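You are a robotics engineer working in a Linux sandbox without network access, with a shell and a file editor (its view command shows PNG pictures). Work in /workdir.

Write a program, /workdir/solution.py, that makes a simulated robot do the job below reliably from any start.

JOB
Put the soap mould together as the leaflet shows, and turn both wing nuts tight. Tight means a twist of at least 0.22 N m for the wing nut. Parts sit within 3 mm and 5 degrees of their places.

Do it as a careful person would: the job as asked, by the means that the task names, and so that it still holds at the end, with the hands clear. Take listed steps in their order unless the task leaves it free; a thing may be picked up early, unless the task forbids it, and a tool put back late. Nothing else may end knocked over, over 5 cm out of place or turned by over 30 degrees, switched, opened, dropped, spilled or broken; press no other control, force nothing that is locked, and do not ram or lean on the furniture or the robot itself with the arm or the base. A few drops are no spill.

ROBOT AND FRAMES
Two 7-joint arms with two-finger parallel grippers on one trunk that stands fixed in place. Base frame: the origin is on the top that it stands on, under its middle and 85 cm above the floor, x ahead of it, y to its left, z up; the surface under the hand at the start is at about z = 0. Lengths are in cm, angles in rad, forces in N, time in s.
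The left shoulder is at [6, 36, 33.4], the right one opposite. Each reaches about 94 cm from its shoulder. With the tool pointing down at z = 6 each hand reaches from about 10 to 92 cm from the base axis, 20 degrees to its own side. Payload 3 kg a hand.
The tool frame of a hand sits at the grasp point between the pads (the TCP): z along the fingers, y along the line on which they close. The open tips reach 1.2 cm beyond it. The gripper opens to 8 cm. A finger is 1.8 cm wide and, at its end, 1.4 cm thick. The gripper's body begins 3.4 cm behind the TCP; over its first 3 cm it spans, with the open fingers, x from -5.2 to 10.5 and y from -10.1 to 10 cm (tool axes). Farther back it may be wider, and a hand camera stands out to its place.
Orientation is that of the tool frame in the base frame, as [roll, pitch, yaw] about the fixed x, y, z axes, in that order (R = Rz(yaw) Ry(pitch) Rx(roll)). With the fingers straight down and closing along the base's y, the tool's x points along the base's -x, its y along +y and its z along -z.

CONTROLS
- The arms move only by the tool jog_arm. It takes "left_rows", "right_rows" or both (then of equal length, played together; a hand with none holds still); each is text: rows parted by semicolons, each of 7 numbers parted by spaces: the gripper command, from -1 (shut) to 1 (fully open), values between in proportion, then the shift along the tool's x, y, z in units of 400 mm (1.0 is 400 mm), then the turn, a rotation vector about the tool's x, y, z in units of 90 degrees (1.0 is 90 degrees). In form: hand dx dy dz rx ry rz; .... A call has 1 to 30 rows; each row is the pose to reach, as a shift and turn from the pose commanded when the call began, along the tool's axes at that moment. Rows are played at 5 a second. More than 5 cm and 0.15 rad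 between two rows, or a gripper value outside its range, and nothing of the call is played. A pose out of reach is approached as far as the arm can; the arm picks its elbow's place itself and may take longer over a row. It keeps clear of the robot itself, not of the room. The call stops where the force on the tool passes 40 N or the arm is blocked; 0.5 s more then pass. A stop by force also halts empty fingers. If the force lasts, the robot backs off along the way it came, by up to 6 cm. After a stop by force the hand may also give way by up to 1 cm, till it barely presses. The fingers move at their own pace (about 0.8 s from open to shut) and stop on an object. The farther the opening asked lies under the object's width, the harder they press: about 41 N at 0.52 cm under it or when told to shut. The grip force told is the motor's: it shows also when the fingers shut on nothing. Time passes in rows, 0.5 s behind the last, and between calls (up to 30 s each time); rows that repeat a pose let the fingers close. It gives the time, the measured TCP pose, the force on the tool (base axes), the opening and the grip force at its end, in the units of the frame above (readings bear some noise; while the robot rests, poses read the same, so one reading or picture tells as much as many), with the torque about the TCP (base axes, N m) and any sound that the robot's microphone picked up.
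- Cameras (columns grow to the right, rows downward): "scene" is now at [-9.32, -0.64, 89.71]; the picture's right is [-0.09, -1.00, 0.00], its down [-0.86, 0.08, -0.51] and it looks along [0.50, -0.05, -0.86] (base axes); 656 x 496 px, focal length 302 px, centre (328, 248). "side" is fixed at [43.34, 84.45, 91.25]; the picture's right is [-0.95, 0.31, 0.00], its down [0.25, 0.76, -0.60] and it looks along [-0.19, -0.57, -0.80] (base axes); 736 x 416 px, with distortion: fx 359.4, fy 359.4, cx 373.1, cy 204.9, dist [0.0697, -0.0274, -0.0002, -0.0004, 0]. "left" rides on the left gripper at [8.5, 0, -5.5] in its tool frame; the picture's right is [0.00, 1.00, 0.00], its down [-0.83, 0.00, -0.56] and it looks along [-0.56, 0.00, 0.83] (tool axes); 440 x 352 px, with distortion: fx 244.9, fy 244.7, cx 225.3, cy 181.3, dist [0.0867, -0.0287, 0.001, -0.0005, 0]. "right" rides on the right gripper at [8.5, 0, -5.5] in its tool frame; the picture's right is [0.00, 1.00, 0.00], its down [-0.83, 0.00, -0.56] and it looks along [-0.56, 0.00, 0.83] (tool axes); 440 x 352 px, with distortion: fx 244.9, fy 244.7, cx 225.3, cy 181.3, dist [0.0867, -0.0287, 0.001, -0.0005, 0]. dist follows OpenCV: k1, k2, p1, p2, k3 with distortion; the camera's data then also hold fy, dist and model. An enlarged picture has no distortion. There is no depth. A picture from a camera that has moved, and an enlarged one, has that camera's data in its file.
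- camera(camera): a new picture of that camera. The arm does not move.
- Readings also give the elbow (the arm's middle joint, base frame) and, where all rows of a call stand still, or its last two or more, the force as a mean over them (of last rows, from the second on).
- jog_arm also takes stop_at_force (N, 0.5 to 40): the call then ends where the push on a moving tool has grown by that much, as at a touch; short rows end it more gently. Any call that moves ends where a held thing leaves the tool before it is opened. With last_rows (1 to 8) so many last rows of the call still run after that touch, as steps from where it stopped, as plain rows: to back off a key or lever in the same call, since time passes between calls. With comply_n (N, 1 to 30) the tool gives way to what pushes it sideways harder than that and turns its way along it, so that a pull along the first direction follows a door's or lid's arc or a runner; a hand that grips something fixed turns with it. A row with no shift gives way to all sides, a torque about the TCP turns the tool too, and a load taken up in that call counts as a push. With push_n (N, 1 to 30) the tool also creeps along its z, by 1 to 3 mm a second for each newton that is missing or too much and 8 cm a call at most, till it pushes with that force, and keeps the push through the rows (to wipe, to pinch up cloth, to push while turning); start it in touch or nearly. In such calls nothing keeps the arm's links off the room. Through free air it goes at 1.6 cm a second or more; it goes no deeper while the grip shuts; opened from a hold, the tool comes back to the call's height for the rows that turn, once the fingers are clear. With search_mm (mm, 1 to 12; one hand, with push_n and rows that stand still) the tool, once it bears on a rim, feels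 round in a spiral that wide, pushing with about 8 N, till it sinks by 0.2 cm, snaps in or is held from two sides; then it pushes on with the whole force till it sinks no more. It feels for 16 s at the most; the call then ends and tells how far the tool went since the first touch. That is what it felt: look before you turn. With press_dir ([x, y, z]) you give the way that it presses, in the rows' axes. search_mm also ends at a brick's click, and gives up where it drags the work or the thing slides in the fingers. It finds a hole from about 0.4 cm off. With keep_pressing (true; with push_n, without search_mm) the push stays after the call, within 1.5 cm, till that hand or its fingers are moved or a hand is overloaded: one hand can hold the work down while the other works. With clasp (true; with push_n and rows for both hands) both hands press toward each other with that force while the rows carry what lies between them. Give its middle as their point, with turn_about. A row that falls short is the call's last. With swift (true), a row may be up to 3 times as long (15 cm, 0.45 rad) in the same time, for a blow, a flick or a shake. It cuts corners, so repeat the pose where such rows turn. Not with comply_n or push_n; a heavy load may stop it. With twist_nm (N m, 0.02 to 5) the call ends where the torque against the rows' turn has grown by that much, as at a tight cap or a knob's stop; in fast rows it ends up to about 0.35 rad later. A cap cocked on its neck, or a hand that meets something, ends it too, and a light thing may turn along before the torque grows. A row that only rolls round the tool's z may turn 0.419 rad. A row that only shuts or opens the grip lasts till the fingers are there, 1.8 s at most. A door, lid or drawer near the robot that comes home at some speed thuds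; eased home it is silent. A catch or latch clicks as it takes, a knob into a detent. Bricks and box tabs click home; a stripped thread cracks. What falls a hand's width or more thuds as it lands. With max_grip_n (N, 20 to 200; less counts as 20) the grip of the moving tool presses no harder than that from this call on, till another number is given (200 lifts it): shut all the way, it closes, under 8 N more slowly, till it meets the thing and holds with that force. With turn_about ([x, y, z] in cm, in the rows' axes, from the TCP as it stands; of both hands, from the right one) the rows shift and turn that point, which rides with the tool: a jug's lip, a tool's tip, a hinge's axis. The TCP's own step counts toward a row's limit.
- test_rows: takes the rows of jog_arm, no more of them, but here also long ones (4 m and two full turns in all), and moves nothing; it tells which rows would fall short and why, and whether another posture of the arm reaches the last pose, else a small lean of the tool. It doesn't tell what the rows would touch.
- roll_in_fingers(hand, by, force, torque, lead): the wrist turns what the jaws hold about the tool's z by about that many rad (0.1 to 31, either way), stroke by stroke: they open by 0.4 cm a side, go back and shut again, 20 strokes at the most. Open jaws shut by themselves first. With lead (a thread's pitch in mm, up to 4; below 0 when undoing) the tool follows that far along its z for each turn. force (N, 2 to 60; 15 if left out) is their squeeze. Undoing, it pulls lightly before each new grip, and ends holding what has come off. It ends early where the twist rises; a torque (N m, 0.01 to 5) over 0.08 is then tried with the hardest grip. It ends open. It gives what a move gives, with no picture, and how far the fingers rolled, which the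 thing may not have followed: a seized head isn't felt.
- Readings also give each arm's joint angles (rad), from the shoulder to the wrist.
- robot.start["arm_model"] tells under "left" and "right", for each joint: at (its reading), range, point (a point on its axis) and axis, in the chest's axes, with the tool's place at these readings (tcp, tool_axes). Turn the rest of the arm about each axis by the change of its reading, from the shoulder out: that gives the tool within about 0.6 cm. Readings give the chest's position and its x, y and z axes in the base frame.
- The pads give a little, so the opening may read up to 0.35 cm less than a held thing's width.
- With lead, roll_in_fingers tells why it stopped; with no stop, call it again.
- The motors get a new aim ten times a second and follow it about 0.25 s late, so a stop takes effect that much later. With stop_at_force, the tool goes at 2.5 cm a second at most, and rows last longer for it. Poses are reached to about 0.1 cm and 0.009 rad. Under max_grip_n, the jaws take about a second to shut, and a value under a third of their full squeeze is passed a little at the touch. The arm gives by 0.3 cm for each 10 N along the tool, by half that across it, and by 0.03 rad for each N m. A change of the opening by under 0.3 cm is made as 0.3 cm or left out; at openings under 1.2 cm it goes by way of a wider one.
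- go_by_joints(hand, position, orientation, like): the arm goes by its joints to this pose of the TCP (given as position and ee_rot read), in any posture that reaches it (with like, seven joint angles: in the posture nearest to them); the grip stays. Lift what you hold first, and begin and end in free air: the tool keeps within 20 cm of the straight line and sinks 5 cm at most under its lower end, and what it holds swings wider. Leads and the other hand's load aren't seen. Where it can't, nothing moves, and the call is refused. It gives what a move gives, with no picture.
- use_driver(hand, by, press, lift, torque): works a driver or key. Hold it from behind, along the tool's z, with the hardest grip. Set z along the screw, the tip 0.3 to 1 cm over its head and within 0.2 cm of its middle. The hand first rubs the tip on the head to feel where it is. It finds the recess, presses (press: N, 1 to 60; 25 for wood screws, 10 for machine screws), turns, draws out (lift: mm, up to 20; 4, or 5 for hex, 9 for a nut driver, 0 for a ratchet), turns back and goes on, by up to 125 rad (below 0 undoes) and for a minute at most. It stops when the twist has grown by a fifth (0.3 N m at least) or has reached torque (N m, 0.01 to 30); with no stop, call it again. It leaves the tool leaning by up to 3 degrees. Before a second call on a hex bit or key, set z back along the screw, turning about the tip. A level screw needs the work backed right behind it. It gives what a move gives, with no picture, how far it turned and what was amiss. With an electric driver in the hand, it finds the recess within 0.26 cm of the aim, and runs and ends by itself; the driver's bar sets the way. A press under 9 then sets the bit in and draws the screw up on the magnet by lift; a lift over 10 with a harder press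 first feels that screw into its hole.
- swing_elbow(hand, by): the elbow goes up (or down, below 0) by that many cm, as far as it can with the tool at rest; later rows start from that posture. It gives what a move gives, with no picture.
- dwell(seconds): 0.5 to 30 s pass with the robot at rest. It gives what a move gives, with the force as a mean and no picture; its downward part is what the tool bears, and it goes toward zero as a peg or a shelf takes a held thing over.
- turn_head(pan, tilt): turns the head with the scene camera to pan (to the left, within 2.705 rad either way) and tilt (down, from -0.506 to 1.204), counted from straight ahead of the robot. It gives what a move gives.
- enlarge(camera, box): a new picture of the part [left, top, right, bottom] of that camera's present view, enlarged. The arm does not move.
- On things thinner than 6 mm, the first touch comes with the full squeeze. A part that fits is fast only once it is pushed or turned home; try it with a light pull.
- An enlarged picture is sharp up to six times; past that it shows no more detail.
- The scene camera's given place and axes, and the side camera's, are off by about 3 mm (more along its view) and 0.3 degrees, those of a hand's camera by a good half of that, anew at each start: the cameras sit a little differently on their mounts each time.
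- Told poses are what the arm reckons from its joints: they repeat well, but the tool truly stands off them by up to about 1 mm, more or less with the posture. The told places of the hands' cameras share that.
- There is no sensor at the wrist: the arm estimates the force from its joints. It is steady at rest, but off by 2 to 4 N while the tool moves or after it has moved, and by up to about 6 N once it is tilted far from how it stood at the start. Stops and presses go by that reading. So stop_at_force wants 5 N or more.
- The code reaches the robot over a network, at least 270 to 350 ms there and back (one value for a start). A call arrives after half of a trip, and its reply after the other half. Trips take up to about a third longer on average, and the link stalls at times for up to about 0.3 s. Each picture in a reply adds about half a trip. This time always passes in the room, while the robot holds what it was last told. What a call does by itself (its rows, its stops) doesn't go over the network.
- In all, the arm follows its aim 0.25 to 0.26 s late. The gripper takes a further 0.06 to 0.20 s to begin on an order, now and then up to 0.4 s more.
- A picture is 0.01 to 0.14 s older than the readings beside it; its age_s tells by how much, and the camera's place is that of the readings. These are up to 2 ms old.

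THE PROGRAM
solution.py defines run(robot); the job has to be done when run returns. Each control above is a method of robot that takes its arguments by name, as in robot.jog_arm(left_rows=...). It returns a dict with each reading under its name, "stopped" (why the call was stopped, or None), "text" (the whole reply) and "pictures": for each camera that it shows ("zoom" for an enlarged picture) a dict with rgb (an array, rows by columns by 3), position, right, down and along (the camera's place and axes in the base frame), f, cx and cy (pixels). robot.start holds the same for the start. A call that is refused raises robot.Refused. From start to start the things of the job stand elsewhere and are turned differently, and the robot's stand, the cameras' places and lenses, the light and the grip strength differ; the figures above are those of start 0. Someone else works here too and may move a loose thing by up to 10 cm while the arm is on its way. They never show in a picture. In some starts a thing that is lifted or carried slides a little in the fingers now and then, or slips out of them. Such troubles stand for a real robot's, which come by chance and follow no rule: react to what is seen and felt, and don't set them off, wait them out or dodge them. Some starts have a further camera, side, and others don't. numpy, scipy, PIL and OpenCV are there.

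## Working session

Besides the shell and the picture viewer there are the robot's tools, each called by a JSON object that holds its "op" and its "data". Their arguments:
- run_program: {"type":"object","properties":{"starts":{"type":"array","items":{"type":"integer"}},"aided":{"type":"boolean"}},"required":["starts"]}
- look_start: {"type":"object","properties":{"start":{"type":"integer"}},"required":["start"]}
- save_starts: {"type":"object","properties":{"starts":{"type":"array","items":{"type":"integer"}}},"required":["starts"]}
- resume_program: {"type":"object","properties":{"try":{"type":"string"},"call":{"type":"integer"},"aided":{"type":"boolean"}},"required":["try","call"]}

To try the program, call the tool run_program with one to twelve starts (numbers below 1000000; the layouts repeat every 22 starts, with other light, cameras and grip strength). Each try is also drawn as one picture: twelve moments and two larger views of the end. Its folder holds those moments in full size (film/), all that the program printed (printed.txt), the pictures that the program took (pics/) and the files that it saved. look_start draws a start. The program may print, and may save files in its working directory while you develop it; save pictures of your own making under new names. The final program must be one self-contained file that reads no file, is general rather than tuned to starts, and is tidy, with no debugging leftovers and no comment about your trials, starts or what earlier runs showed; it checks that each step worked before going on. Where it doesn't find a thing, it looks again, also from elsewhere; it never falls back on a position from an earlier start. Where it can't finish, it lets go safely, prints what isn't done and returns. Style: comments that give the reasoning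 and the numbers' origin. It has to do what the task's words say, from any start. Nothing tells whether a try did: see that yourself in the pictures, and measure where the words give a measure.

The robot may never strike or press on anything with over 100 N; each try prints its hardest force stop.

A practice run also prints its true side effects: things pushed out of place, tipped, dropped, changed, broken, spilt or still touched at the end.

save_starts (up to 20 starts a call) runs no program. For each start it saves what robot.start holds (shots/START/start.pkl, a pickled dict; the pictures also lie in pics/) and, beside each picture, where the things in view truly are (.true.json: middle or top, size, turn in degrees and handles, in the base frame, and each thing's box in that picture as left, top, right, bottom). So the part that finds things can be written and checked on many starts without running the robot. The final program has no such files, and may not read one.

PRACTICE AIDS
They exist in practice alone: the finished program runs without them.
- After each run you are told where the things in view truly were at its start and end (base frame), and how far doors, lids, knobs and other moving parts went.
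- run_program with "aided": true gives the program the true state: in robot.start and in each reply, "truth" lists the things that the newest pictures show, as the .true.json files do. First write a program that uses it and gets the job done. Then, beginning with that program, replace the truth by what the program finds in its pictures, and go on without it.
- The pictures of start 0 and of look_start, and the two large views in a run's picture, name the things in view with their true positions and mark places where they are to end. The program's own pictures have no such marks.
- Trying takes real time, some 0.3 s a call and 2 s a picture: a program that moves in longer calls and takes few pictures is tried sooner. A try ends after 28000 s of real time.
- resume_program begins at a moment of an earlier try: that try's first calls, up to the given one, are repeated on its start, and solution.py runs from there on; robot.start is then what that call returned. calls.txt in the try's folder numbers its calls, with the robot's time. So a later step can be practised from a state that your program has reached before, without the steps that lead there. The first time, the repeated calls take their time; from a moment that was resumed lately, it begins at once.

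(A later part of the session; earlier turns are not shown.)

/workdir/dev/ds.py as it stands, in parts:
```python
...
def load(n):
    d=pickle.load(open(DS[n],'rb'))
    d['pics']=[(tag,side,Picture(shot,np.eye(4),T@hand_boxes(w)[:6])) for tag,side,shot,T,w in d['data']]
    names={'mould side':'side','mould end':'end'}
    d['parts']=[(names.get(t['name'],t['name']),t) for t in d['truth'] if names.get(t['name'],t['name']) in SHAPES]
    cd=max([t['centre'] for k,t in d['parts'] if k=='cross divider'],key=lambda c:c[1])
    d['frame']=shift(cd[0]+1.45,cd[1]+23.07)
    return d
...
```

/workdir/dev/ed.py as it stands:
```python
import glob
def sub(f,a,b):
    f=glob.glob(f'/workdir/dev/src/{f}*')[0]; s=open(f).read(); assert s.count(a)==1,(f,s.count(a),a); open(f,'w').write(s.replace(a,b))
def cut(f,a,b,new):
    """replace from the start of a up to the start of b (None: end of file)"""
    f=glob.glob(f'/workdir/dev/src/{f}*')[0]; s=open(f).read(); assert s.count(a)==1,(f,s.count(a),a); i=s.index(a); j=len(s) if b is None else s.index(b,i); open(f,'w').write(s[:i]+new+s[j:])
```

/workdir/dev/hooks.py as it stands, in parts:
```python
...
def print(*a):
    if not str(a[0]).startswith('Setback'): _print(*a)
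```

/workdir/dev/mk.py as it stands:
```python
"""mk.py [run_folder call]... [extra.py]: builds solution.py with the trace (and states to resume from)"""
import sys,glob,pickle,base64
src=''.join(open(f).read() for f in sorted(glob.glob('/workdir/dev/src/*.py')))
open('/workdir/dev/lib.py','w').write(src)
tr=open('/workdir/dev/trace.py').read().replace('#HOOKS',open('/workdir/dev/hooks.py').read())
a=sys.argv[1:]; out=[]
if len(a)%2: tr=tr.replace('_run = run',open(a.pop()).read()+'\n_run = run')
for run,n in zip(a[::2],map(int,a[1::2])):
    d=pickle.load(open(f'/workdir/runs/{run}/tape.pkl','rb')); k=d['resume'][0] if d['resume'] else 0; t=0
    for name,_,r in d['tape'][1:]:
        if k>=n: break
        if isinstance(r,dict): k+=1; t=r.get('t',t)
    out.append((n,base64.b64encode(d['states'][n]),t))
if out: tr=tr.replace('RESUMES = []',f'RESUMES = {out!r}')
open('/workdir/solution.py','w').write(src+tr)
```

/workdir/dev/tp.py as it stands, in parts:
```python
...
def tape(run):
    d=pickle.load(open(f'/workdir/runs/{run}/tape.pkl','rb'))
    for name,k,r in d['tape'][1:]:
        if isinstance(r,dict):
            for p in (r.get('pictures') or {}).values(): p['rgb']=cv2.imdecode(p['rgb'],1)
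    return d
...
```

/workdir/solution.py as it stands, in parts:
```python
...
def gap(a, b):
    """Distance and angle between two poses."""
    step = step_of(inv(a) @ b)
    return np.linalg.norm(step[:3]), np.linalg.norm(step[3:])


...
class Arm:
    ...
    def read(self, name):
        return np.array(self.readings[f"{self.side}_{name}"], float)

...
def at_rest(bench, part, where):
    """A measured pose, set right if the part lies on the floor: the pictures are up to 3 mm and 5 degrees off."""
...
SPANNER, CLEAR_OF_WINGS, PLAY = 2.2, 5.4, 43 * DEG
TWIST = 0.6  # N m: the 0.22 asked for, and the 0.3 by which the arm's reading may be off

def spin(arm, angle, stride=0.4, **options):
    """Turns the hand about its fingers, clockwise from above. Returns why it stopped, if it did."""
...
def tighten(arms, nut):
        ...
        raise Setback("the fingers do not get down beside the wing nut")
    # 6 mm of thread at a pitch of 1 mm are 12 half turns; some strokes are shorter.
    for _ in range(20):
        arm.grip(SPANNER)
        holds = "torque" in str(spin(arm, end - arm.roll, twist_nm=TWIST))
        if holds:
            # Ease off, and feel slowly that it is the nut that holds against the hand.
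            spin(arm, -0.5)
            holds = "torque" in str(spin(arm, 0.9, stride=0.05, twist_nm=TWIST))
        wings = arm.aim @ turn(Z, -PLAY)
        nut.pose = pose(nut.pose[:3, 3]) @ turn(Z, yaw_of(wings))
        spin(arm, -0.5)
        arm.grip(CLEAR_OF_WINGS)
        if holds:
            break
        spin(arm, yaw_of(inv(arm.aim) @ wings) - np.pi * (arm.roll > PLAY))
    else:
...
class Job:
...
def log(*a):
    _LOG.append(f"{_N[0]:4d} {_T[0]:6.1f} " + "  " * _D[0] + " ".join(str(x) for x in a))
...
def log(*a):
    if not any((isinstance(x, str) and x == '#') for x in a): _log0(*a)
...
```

```bash
cd /workdir && grep -il "crack" runs/03*/log.txt; grep -ho "\['[^]]*\]" runs/03[3-6]*/log.txt | cut -c1-100 | sed 's/[0-9.]\+/N/g' | sort | uniq -c | sort -rn | head -20; grep -h "twist_nm" runs/036*/log.txt | grep -i torque | cut -c1-260 | head -24
```

```text
     25 ['stopped in row N (left hand): it sank and bears again, or is held from two sides; the commanded po
     21 ['stopped in row N (right hand): it sank and bears again, or is held from two sides; the commanded p
 426  773.3   . jog r [31.66 14.53 10.14] F [-0.4  1.2 -0.8] M [-0.15 -0.12 -0.14] w 1.88 {'twist_nm': 0.6} stopped in row 4 (right hand): the torque grew by the amount asked; the commanded pose is  
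 428  779.0   . jog r [31.61 14.5  10.15] F [-2.1  0.5  0.8] M [-0.21  0.01  0.43] w 2.24 {'twist_nm': 0.6} stopped in row 18 (right hand): the torque grew by the amount asked; the commanded pose is 
 558 1039.5   . jog l [31.61 -8.14 10.16] F [-0.5  0.6 -2. ] M [-0.06 -0.18  0.26] w 2.0 {'twist_nm': 0.6} stopped in row 6 (left hand): the torque grew by the amount asked; the commanded pose is n 
 560 1044.5   . jog l [31.62 -8.14 10.12] F [-0.1  0.8 -1.8] M [-0.03  0.1   0.65] w 1.8 {'twist_nm': 0.6} stopped in row 15 (left hand): the torque grew by the amount asked; the commanded pose is  
 407  778.8   . jog l [36.83  9.53 10.16] F [-2.5 -0.4 -1. ] M [ 0.09 -0.3  -0.32] w 1.61 {'twist_nm': 0.6} stopped in row 8 (left hand): the torque grew by the amount asked; the commanded pose is n 
 409  784.9   . jog l [36.84  9.56 10.15] F [-0.3  1.5 -0.7] M [ 0.07 -0.06  0.3 ] w 2.3 {'twist_nm': 0.6} stopped in row 19 (left hand): the torque grew by the amount asked; the commanded pose is  
 540 1052.3   . jog l [ 36.7  -13.27  10.13] F [-0.3  0.9 -0.8] M [-0.02  0.02 -0.06] w 1.73 {'twist_nm': 0.6} stopped in row 6 (left hand): the torque grew by the amount asked; the commanded pose is n 
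 542 1057.8   . jog l [ 36.7  -13.27  10.11] F [-3.3  0.5  1.3] M [-0.18 -0.25 -0.03] w 2.3 {'twist_nm': 0.6} stopped in row 16 (left hand): the torque grew by the amount asked; the commanded pose is  
 372  673.4   . jog l [36.77 14.74 10.08] F [ 1.7  1.4 -0.5] M [-0.11  0.25 -0.04] w 2.07 {'twist_nm': 0.6} stopped in row 9 (left hand): the torque grew by the amount asked; the commanded pose is n 
 374  678.4   . jog l [36.78 14.77 10.04] F [ 0.8  0.1 -0.9] M [-0.08  0.16  0.38] w 2.28 {'twist_nm': 0.6} stopped in row 14 (left hand): the torque grew by the amount asked; the commanded pose is  
 466  854.2   . jog l [36.61 -8.09 10.24] F [ 1.5  0.6 -0.7] M [-0.25  0.12 -0.25] w 2.43 {'twist_nm': 0.6} stopped in row 9 (left hand): the torque grew by the amount asked; the commanded pose is n 
 468  859.6   . jog l [36.6  -8.04 10.18] F [1.1 1.4 0.5] M [-0.02  0.24  0.54] w 2.28 {'twist_nm': 0.6} stopped in row 16 (left hand): the torque grew by the amount asked; the commanded pose is  
 397  737.2   . jog l [36.81  9.62 10.14] F [-4.   0.8  0.1] M [-0.23 -0.42  0.05] w 1.88 {'twist_nm': 0.6} stopped in row 8 (left hand): the torque grew by the amount asked; the commanded pose is n 
 399  743.4   . jog l [36.83  9.69 10.13] F [-3.6  1.6 -0.1] M [-0.26 -0.39  0.78] w 1.99 {'twist_nm': 0.6} stopped in row 18 (left hand): the torque grew by the amount asked; the commanded pose is  
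 504  953.6   . jog l [ 36.73 -13.16  10.12] F [-5.   0.5 -1. ] M [-0.12 -0.48 -0.04] w 1.88 {'twist_nm': 0.6} stopped in row 9 (left hand): the torque grew by the amount asked; the commanded pose is n 
 506  959.2   . jog l [ 36.68 -13.19  10.13] F [-4.4  0.8 -1.5] M [-0.16 -0.48  0.55] w 2.24 {'twist_nm': 0.6} stopped in row 17 (left hand): the torque grew by the amount asked; the commanded pose is  
 381  718.4   . jog r [31.71 19.6  10.14] F [-1.6 -1.1  0.8] M [ 0.04 -0.42  0.05] w 2.23 {'twist_nm': 0.6} stopped in row 5 (right hand): the torque grew by the amount asked; the commanded pose is  
 383  724.1   . jog r [31.65 19.6  10.12] F [ 0.3 -0.4  0.2] M [-0.06 -0.21  0.48] w 2.29 {'twist_nm': 0.6} stopped in row 17 (right hand): the torque grew by the amount asked; the commanded pose is 
 556 1101.1   . jog l [31.67 -3.15 10.13] F [-0.4  1.6 -1.4] M [-0.13 -0.22 -0.32] w 1.83 {'twist_nm': 0.6} stopped in row 7 (left hand): the torque grew by the amount asked; the commanded pose is n 
 558 1107.1   . jog l [31.67 -3.21 10.14] F [-1.8 -0.4  1.9] M [-0.03 -0.11  0.28] w 2.29 {'twist_nm': 0.6} stopped in row 18 (left hand): the torque grew by the amount asked; the commanded pose is  
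 448  825.4   . jog l [31.71  9.68 10.13] F [-0.3  1.1  0.1] M [-0.14 -0.08  0.03] w 2.17 {'twist_nm': 0.6} stopped in row 7 (left hand): the torque grew by the amount asked; the commanded pose is n 
 450  830.4   . jog l [31.72  9.67 10.14] F [-0.5 -0.7  0.4] M [0.03 0.13 0.41] w 2.24 {'twist_nm': 0.6} stopped in row 15 (left hand): the torque grew by the amount asked; the commanded pose is  
 583 1087.9   . jog l [ 31.73 -13.14  10.15] F [ 1.  -0.9 -0.1] M [0.06 0.17 0.06] w 1.78 {'twist_nm': 0.6} stopped in row 5 (left hand): the torque grew by the amount asked; the commanded pose is n 
 585 1093.5   . jog l [ 31.68 -13.18  10.21] F [-0.9 -0.1 -1. ] M [-0.08  0.15  0.46] w 2.27 {'twist_nm': 0.6} stopped in row 17 (left hand): the torque grew by the amount asked; the commanded pose is  
```

```bash
cd /workdir && cat > /tmp/h.py <<'E'
from tp import *
for run in sys.argv[1:]:
    d=pickle.load(open(f'/workdir/runs/{run}/tape.pkl','rb')); T=[(n,k,r) for n,k,r in d['tape'][1:] if isinstance(r,dict) and n=='jog_arm']
    idx=[i for i,(n,k,r) in enumerate(T) if 'twist_nm' in k and 'torque' in str(r['stopped'])]
    for i in idx[::2]:
        s='left' if 'left_rows' in T[i][1] else 'right'; print(run,s)
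        for n,k,r in T[i-8:i+6]:
            rows=k[s+'_rows'].split(';'); last=[float(x) for x in rows[-1].split()]
            print(f"   rz{last[6]*90:6.0f} n{len(rows):2d} j7 {np.degrees(r[s+'_joint angles'][6]):7.1f} Mz {r[s+'_torque'][2]:5.2f} w {r[s+'_gripper_width']} gf {r[s+'_gripper_force']} {'STOP' if r['stopped'] else ''}")
    print(T[idx[-1]][2]['text'][:900])
E
dev/py /tmp/h.py 036_start83
```

```text
036_start83 left
   rz     0 n 2 j7  -125.0 Mz -0.39 w 5.36 gf 0.0 
   rz   166 n10 j7    66.3 Mz -0.10 w 5.36 gf 0.1 
   rz     0 n 2 j7    66.3 Mz -0.10 w 2.16 gf 0.1 
   rz  -137 n11 j7  -152.2 Mz -0.38 w 2.19 gf 0.3 
   rz   -29 n 3 j7  -124.3 Mz -0.32 w 2.16 gf 0.1 
   rz     0 n 2 j7  -124.4 Mz -0.31 w 5.36 gf 0.1 
   rz   166 n10 j7    67.1 Mz -0.30 w 5.36 gf 0.0 
   rz     0 n 2 j7    67.0 Mz -0.30 w 2.16 gf 0.0 
   rz  -137 n11 j7   -64.6 Mz -0.32 w 1.61 gf 0.0 STOP
   rz   -29 n 3 j7   -37.4 Mz -0.17 w 2.21 gf 0.0 
   rz    52 n19 j7   -83.1 Mz  0.30 w 2.3 gf 19.3 STOP
   rz   -29 n 3 j7   -59.7 Mz -0.39 w 2.19 gf 0.1 STOP
   rz     0 n 2 j7   -59.6 Mz -0.38 w 5.38 gf 0.0 
   rz   -19 n 4 j7   -45.4 Mz -0.30 w 5.38 gf 0.0 
036_start83 left
   rz     0 n 2 j7  -107.9 Mz -0.20 w 5.36 gf 0.1 
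   rz   166 n10 j7    66.2 Mz -0.39 w 5.36 gf 0.1 
   rz     0 n 2 j7    66.1 Mz -0.39 w 2.16 gf 0.0 
   rz  -137 n11 j7  -133.4 Mz -0.25 w 2.16 gf 0.1 
   rz   -29 n 3 j7  -108.2 Mz -0.37 w 2.16 gf 0.0 
   rz     0 n 2 j7  -108.3 Mz -0.37 w 5.36 gf 0.1 
   rz   166 n10 j7    67.0 Mz -0.40 w 5.36 gf 0.1 
   rz     0 n 2 j7    66.9 Mz -0.39 w 2.16 gf 0.1 
   rz  -137 n11 j7   -20.4 Mz -0.06 w 1.73 gf 2.6 STOP
   rz   -29 n 3 j7     5.5 Mz -0.35 w 2.23 gf 0.0 
   rz    52 n19 j7   -30.6 Mz -0.03 w 2.3 gf 17.5 STOP
   rz   -29 n 3 j7   -10.0 Mz -0.27 w 1.68 gf 2.0 STOP
   rz     0 n 2 j7    -9.9 Mz -0.17 w 5.36 gf 0.0 
   rz   -20 n 4 j7    10.0 Mz -0.25 w 5.36 gf 0.1 
t: 1057.8
left_position: [36.7, -13.27, 10.11]
left_ee_rot: [3.142, -0.002, 1.684]
left_wrist_force: [-3.3, 0.5, 1.3]
left_torque: [-0.18, -0.25, -0.03]
left_gripper_width: 2.3
left_gripper_force: 17.5
left_joint angles: [1.185, 0.457, -0.168, 2.103, 0.133, 0.592, -0.534]
left_elbow: [15.29, 16.78, 58.19]
right_position: [33.33, -75.36, 43.51]
right_ee_rot: [-3.097, 0.022, -2.857]
right_wrist_force: [0.1, 0.5, 0.5]
right_torque: [-0.22, 0.12, -0.02]
right_gripper_width: 3.4
right_gripper_force: 0.1
right_joint angles: [0.26, -0.613, -0.981, 2.101, -0.517, 1.382, -0.829]
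right_elbow: [-6.19, -46.3, 61.92]
left joints allow a turn about the tool's z of: [3.84, -3.142]
chest position: [0.02, 0.0, 33.4]
chest axes: [[1.0, 0.0, 0.0], [0.0, 1.0, 0.0], [0.0, 0.0, 1.0]]
stopped in row 16 (left hand): the torque grew by the amount asked; the commanded pose is now the measured one
```

```bash
cd /workdir && cat > /tmp/h.py <<'E'
import pickle,glob,numpy as np
out=[]
for f in sorted(glob.glob('/workdir/runs/03[3-6]*/tape.pkl')):
    try: d=pickle.load(open(f,'rb'))
    except Exception: continue
    T=[(n,k,r) for n,k,r in d['tape'][1:] if isinstance(r,dict) and n=='jog_arm']
    for i,(n,k,r) in enumerate(T):
        s='left' if 'left_rows' in k else 'right'
        if 'twist_nm' in k and k[s+'_rows'].count(';')==18:
            free=[T[j][2][s+'_torque'][2] for j in (i-4,i-3,i+2,i+3)]
            out.append(('torque' in str(r['stopped']),r[s+'_torque'][2]-T[i-1][2][s+'_torque'][2],r[s+'_torque'][2]-np.mean(free),r[s+'_gripper_force'],r[s+'_gripper_width'],int((r['stopped'] or 'a b c 99').split()[3])))
o=np.array(out,float); np.set_printoptions(linewidth=200,precision=2,suppress=True)
print(len(o),'stopped',o[:,0].sum()); o=o[o[:,0]>0]
for j,n in ((1,'growth'),(2,'over free'),(3,'gf'),(4,'w'),(5,'row')): print(n,np.sort(o[:,j]))
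E
python /tmp/h.py
```

```text
60 stopped 60.0
growth [0.32 0.33 0.36 0.36 0.41 0.41 0.41 0.41 0.42 0.42 0.42 0.45 0.45 0.46 0.46 0.47 0.47 0.47 0.47 0.48 0.48 0.49 0.49 0.5  0.5  0.51 0.52 0.52 0.52 0.52 0.52 0.53 0.54 0.54 0.54 0.54 0.55 0.56 0.57
 0.59 0.59 0.6  0.61 0.61 0.61 0.61 0.62 0.62 0.62 0.62 0.63 0.64 0.66 0.67 0.68 0.69 0.69 0.7  0.81 0.88]
over free [0.27 0.31 0.34 0.38 0.4  0.42 0.44 0.44 0.45 0.45 0.46 0.46 0.46 0.46 0.46 0.47 0.47 0.47 0.48 0.48 0.48 0.49 0.5  0.5  0.51 0.51 0.53 0.54 0.54 0.54 0.54 0.55 0.56 0.57 0.58 0.59 0.59 0.59 0.6
 0.61 0.62 0.62 0.62 0.63 0.63 0.64 0.65 0.65 0.65 0.65 0.66 0.66 0.67 0.68 0.72 0.73 0.73 0.76 0.83 0.83]
gf [12.7 13.3 13.4 13.5 13.7 13.9 13.9 14.4 14.4 14.6 14.6 14.7 15.  15.1 15.1 15.2 15.3 15.4 15.6 15.8 15.9 16.  16.1 16.3 16.3 16.5 16.5 16.7 16.8 17.  17.  17.1 17.1 17.1 17.1 17.3 17.5 17.6 17.9
 18.  18.1 18.3 18.3 18.5 18.5 18.7 19.  19.  19.2 19.2 19.2 19.3 19.4 19.6 19.7 19.8 19.9 21.  30.7 31.2]
w [1.8  1.99 2.16 2.24 2.24 2.24 2.24 2.24 2.24 2.24 2.25 2.26 2.26 2.26 2.26 2.26 2.27 2.27 2.27 2.27 2.28 2.28 2.28 2.28 2.29 2.29 2.29 2.29 2.29 2.29 2.3  2.3  2.3  2.3  2.3  2.3  2.3  2.3  2.3
 2.31 2.31 2.32 2.32 2.32 2.32 2.32 2.33 2.33 2.34 2.34 2.36 2.37 2.37 2.37 2.37 2.38 2.38 2.38 2.39 2.42]
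row [11. 11. 11. 13. 13. 13. 13. 14. 14. 14. 14. 14. 15. 15. 15. 15. 15. 15. 15. 15. 15. 15. 15. 15. 15. 16. 16. 16. 16. 16. 16. 16. 16. 16. 16. 16. 17. 17. 17. 17. 17. 17. 17. 17. 17. 17. 17. 17. 17.
 18. 18. 18. 18. 18. 18. 18. 18. 18. 19. 19.]
```

```bash
cd /workdir && cat > /tmp/edit.py <<'E'
from ed import *
sub('70',"TWIST = 0.6  # N m: the 0.22 asked for, and the 0.3 by which the arm's reading may be off","TWIST = 0.7  # N m: the 0.22 asked for, the 0.3 by which the arm's reading may be off, and some to spare")
sub('70',"spin(arm, 0.9, stride=0.05","spin(arm, 1.1, stride=0.05")
E
PYTHONPATH=dev python /tmp/edit.py
cat > /tmp/extra.py <<'E'
_insp2 = Job.inspect
def _inspect2(job):
    global verify
    v = verify; first = []; kinds = []
    def w(kind, g, pics, *a, **k):
        if len(first) < 2 and not any(p is pics[0] for p in first): first.append(pics[0])
        r = v(kind, g, pics, *a, **k)
        if any(p is pics[0] for p in first):
            log('WHOLE', kind, round(r[1], 2), round(gap(r[0], g)[0], 2))
            if kind not in kinds[:-1] : kinds.append(kind); return r[0], 0
        return r
    verify = w
    try: _insp2(job)
    finally: verify = v
Job.inspect = _inspect2
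E
python dev/mk.py /tmp/extra.py; python -c "import ast;ast.parse(open('solution.py').read())"
```

```text
(no output)
```

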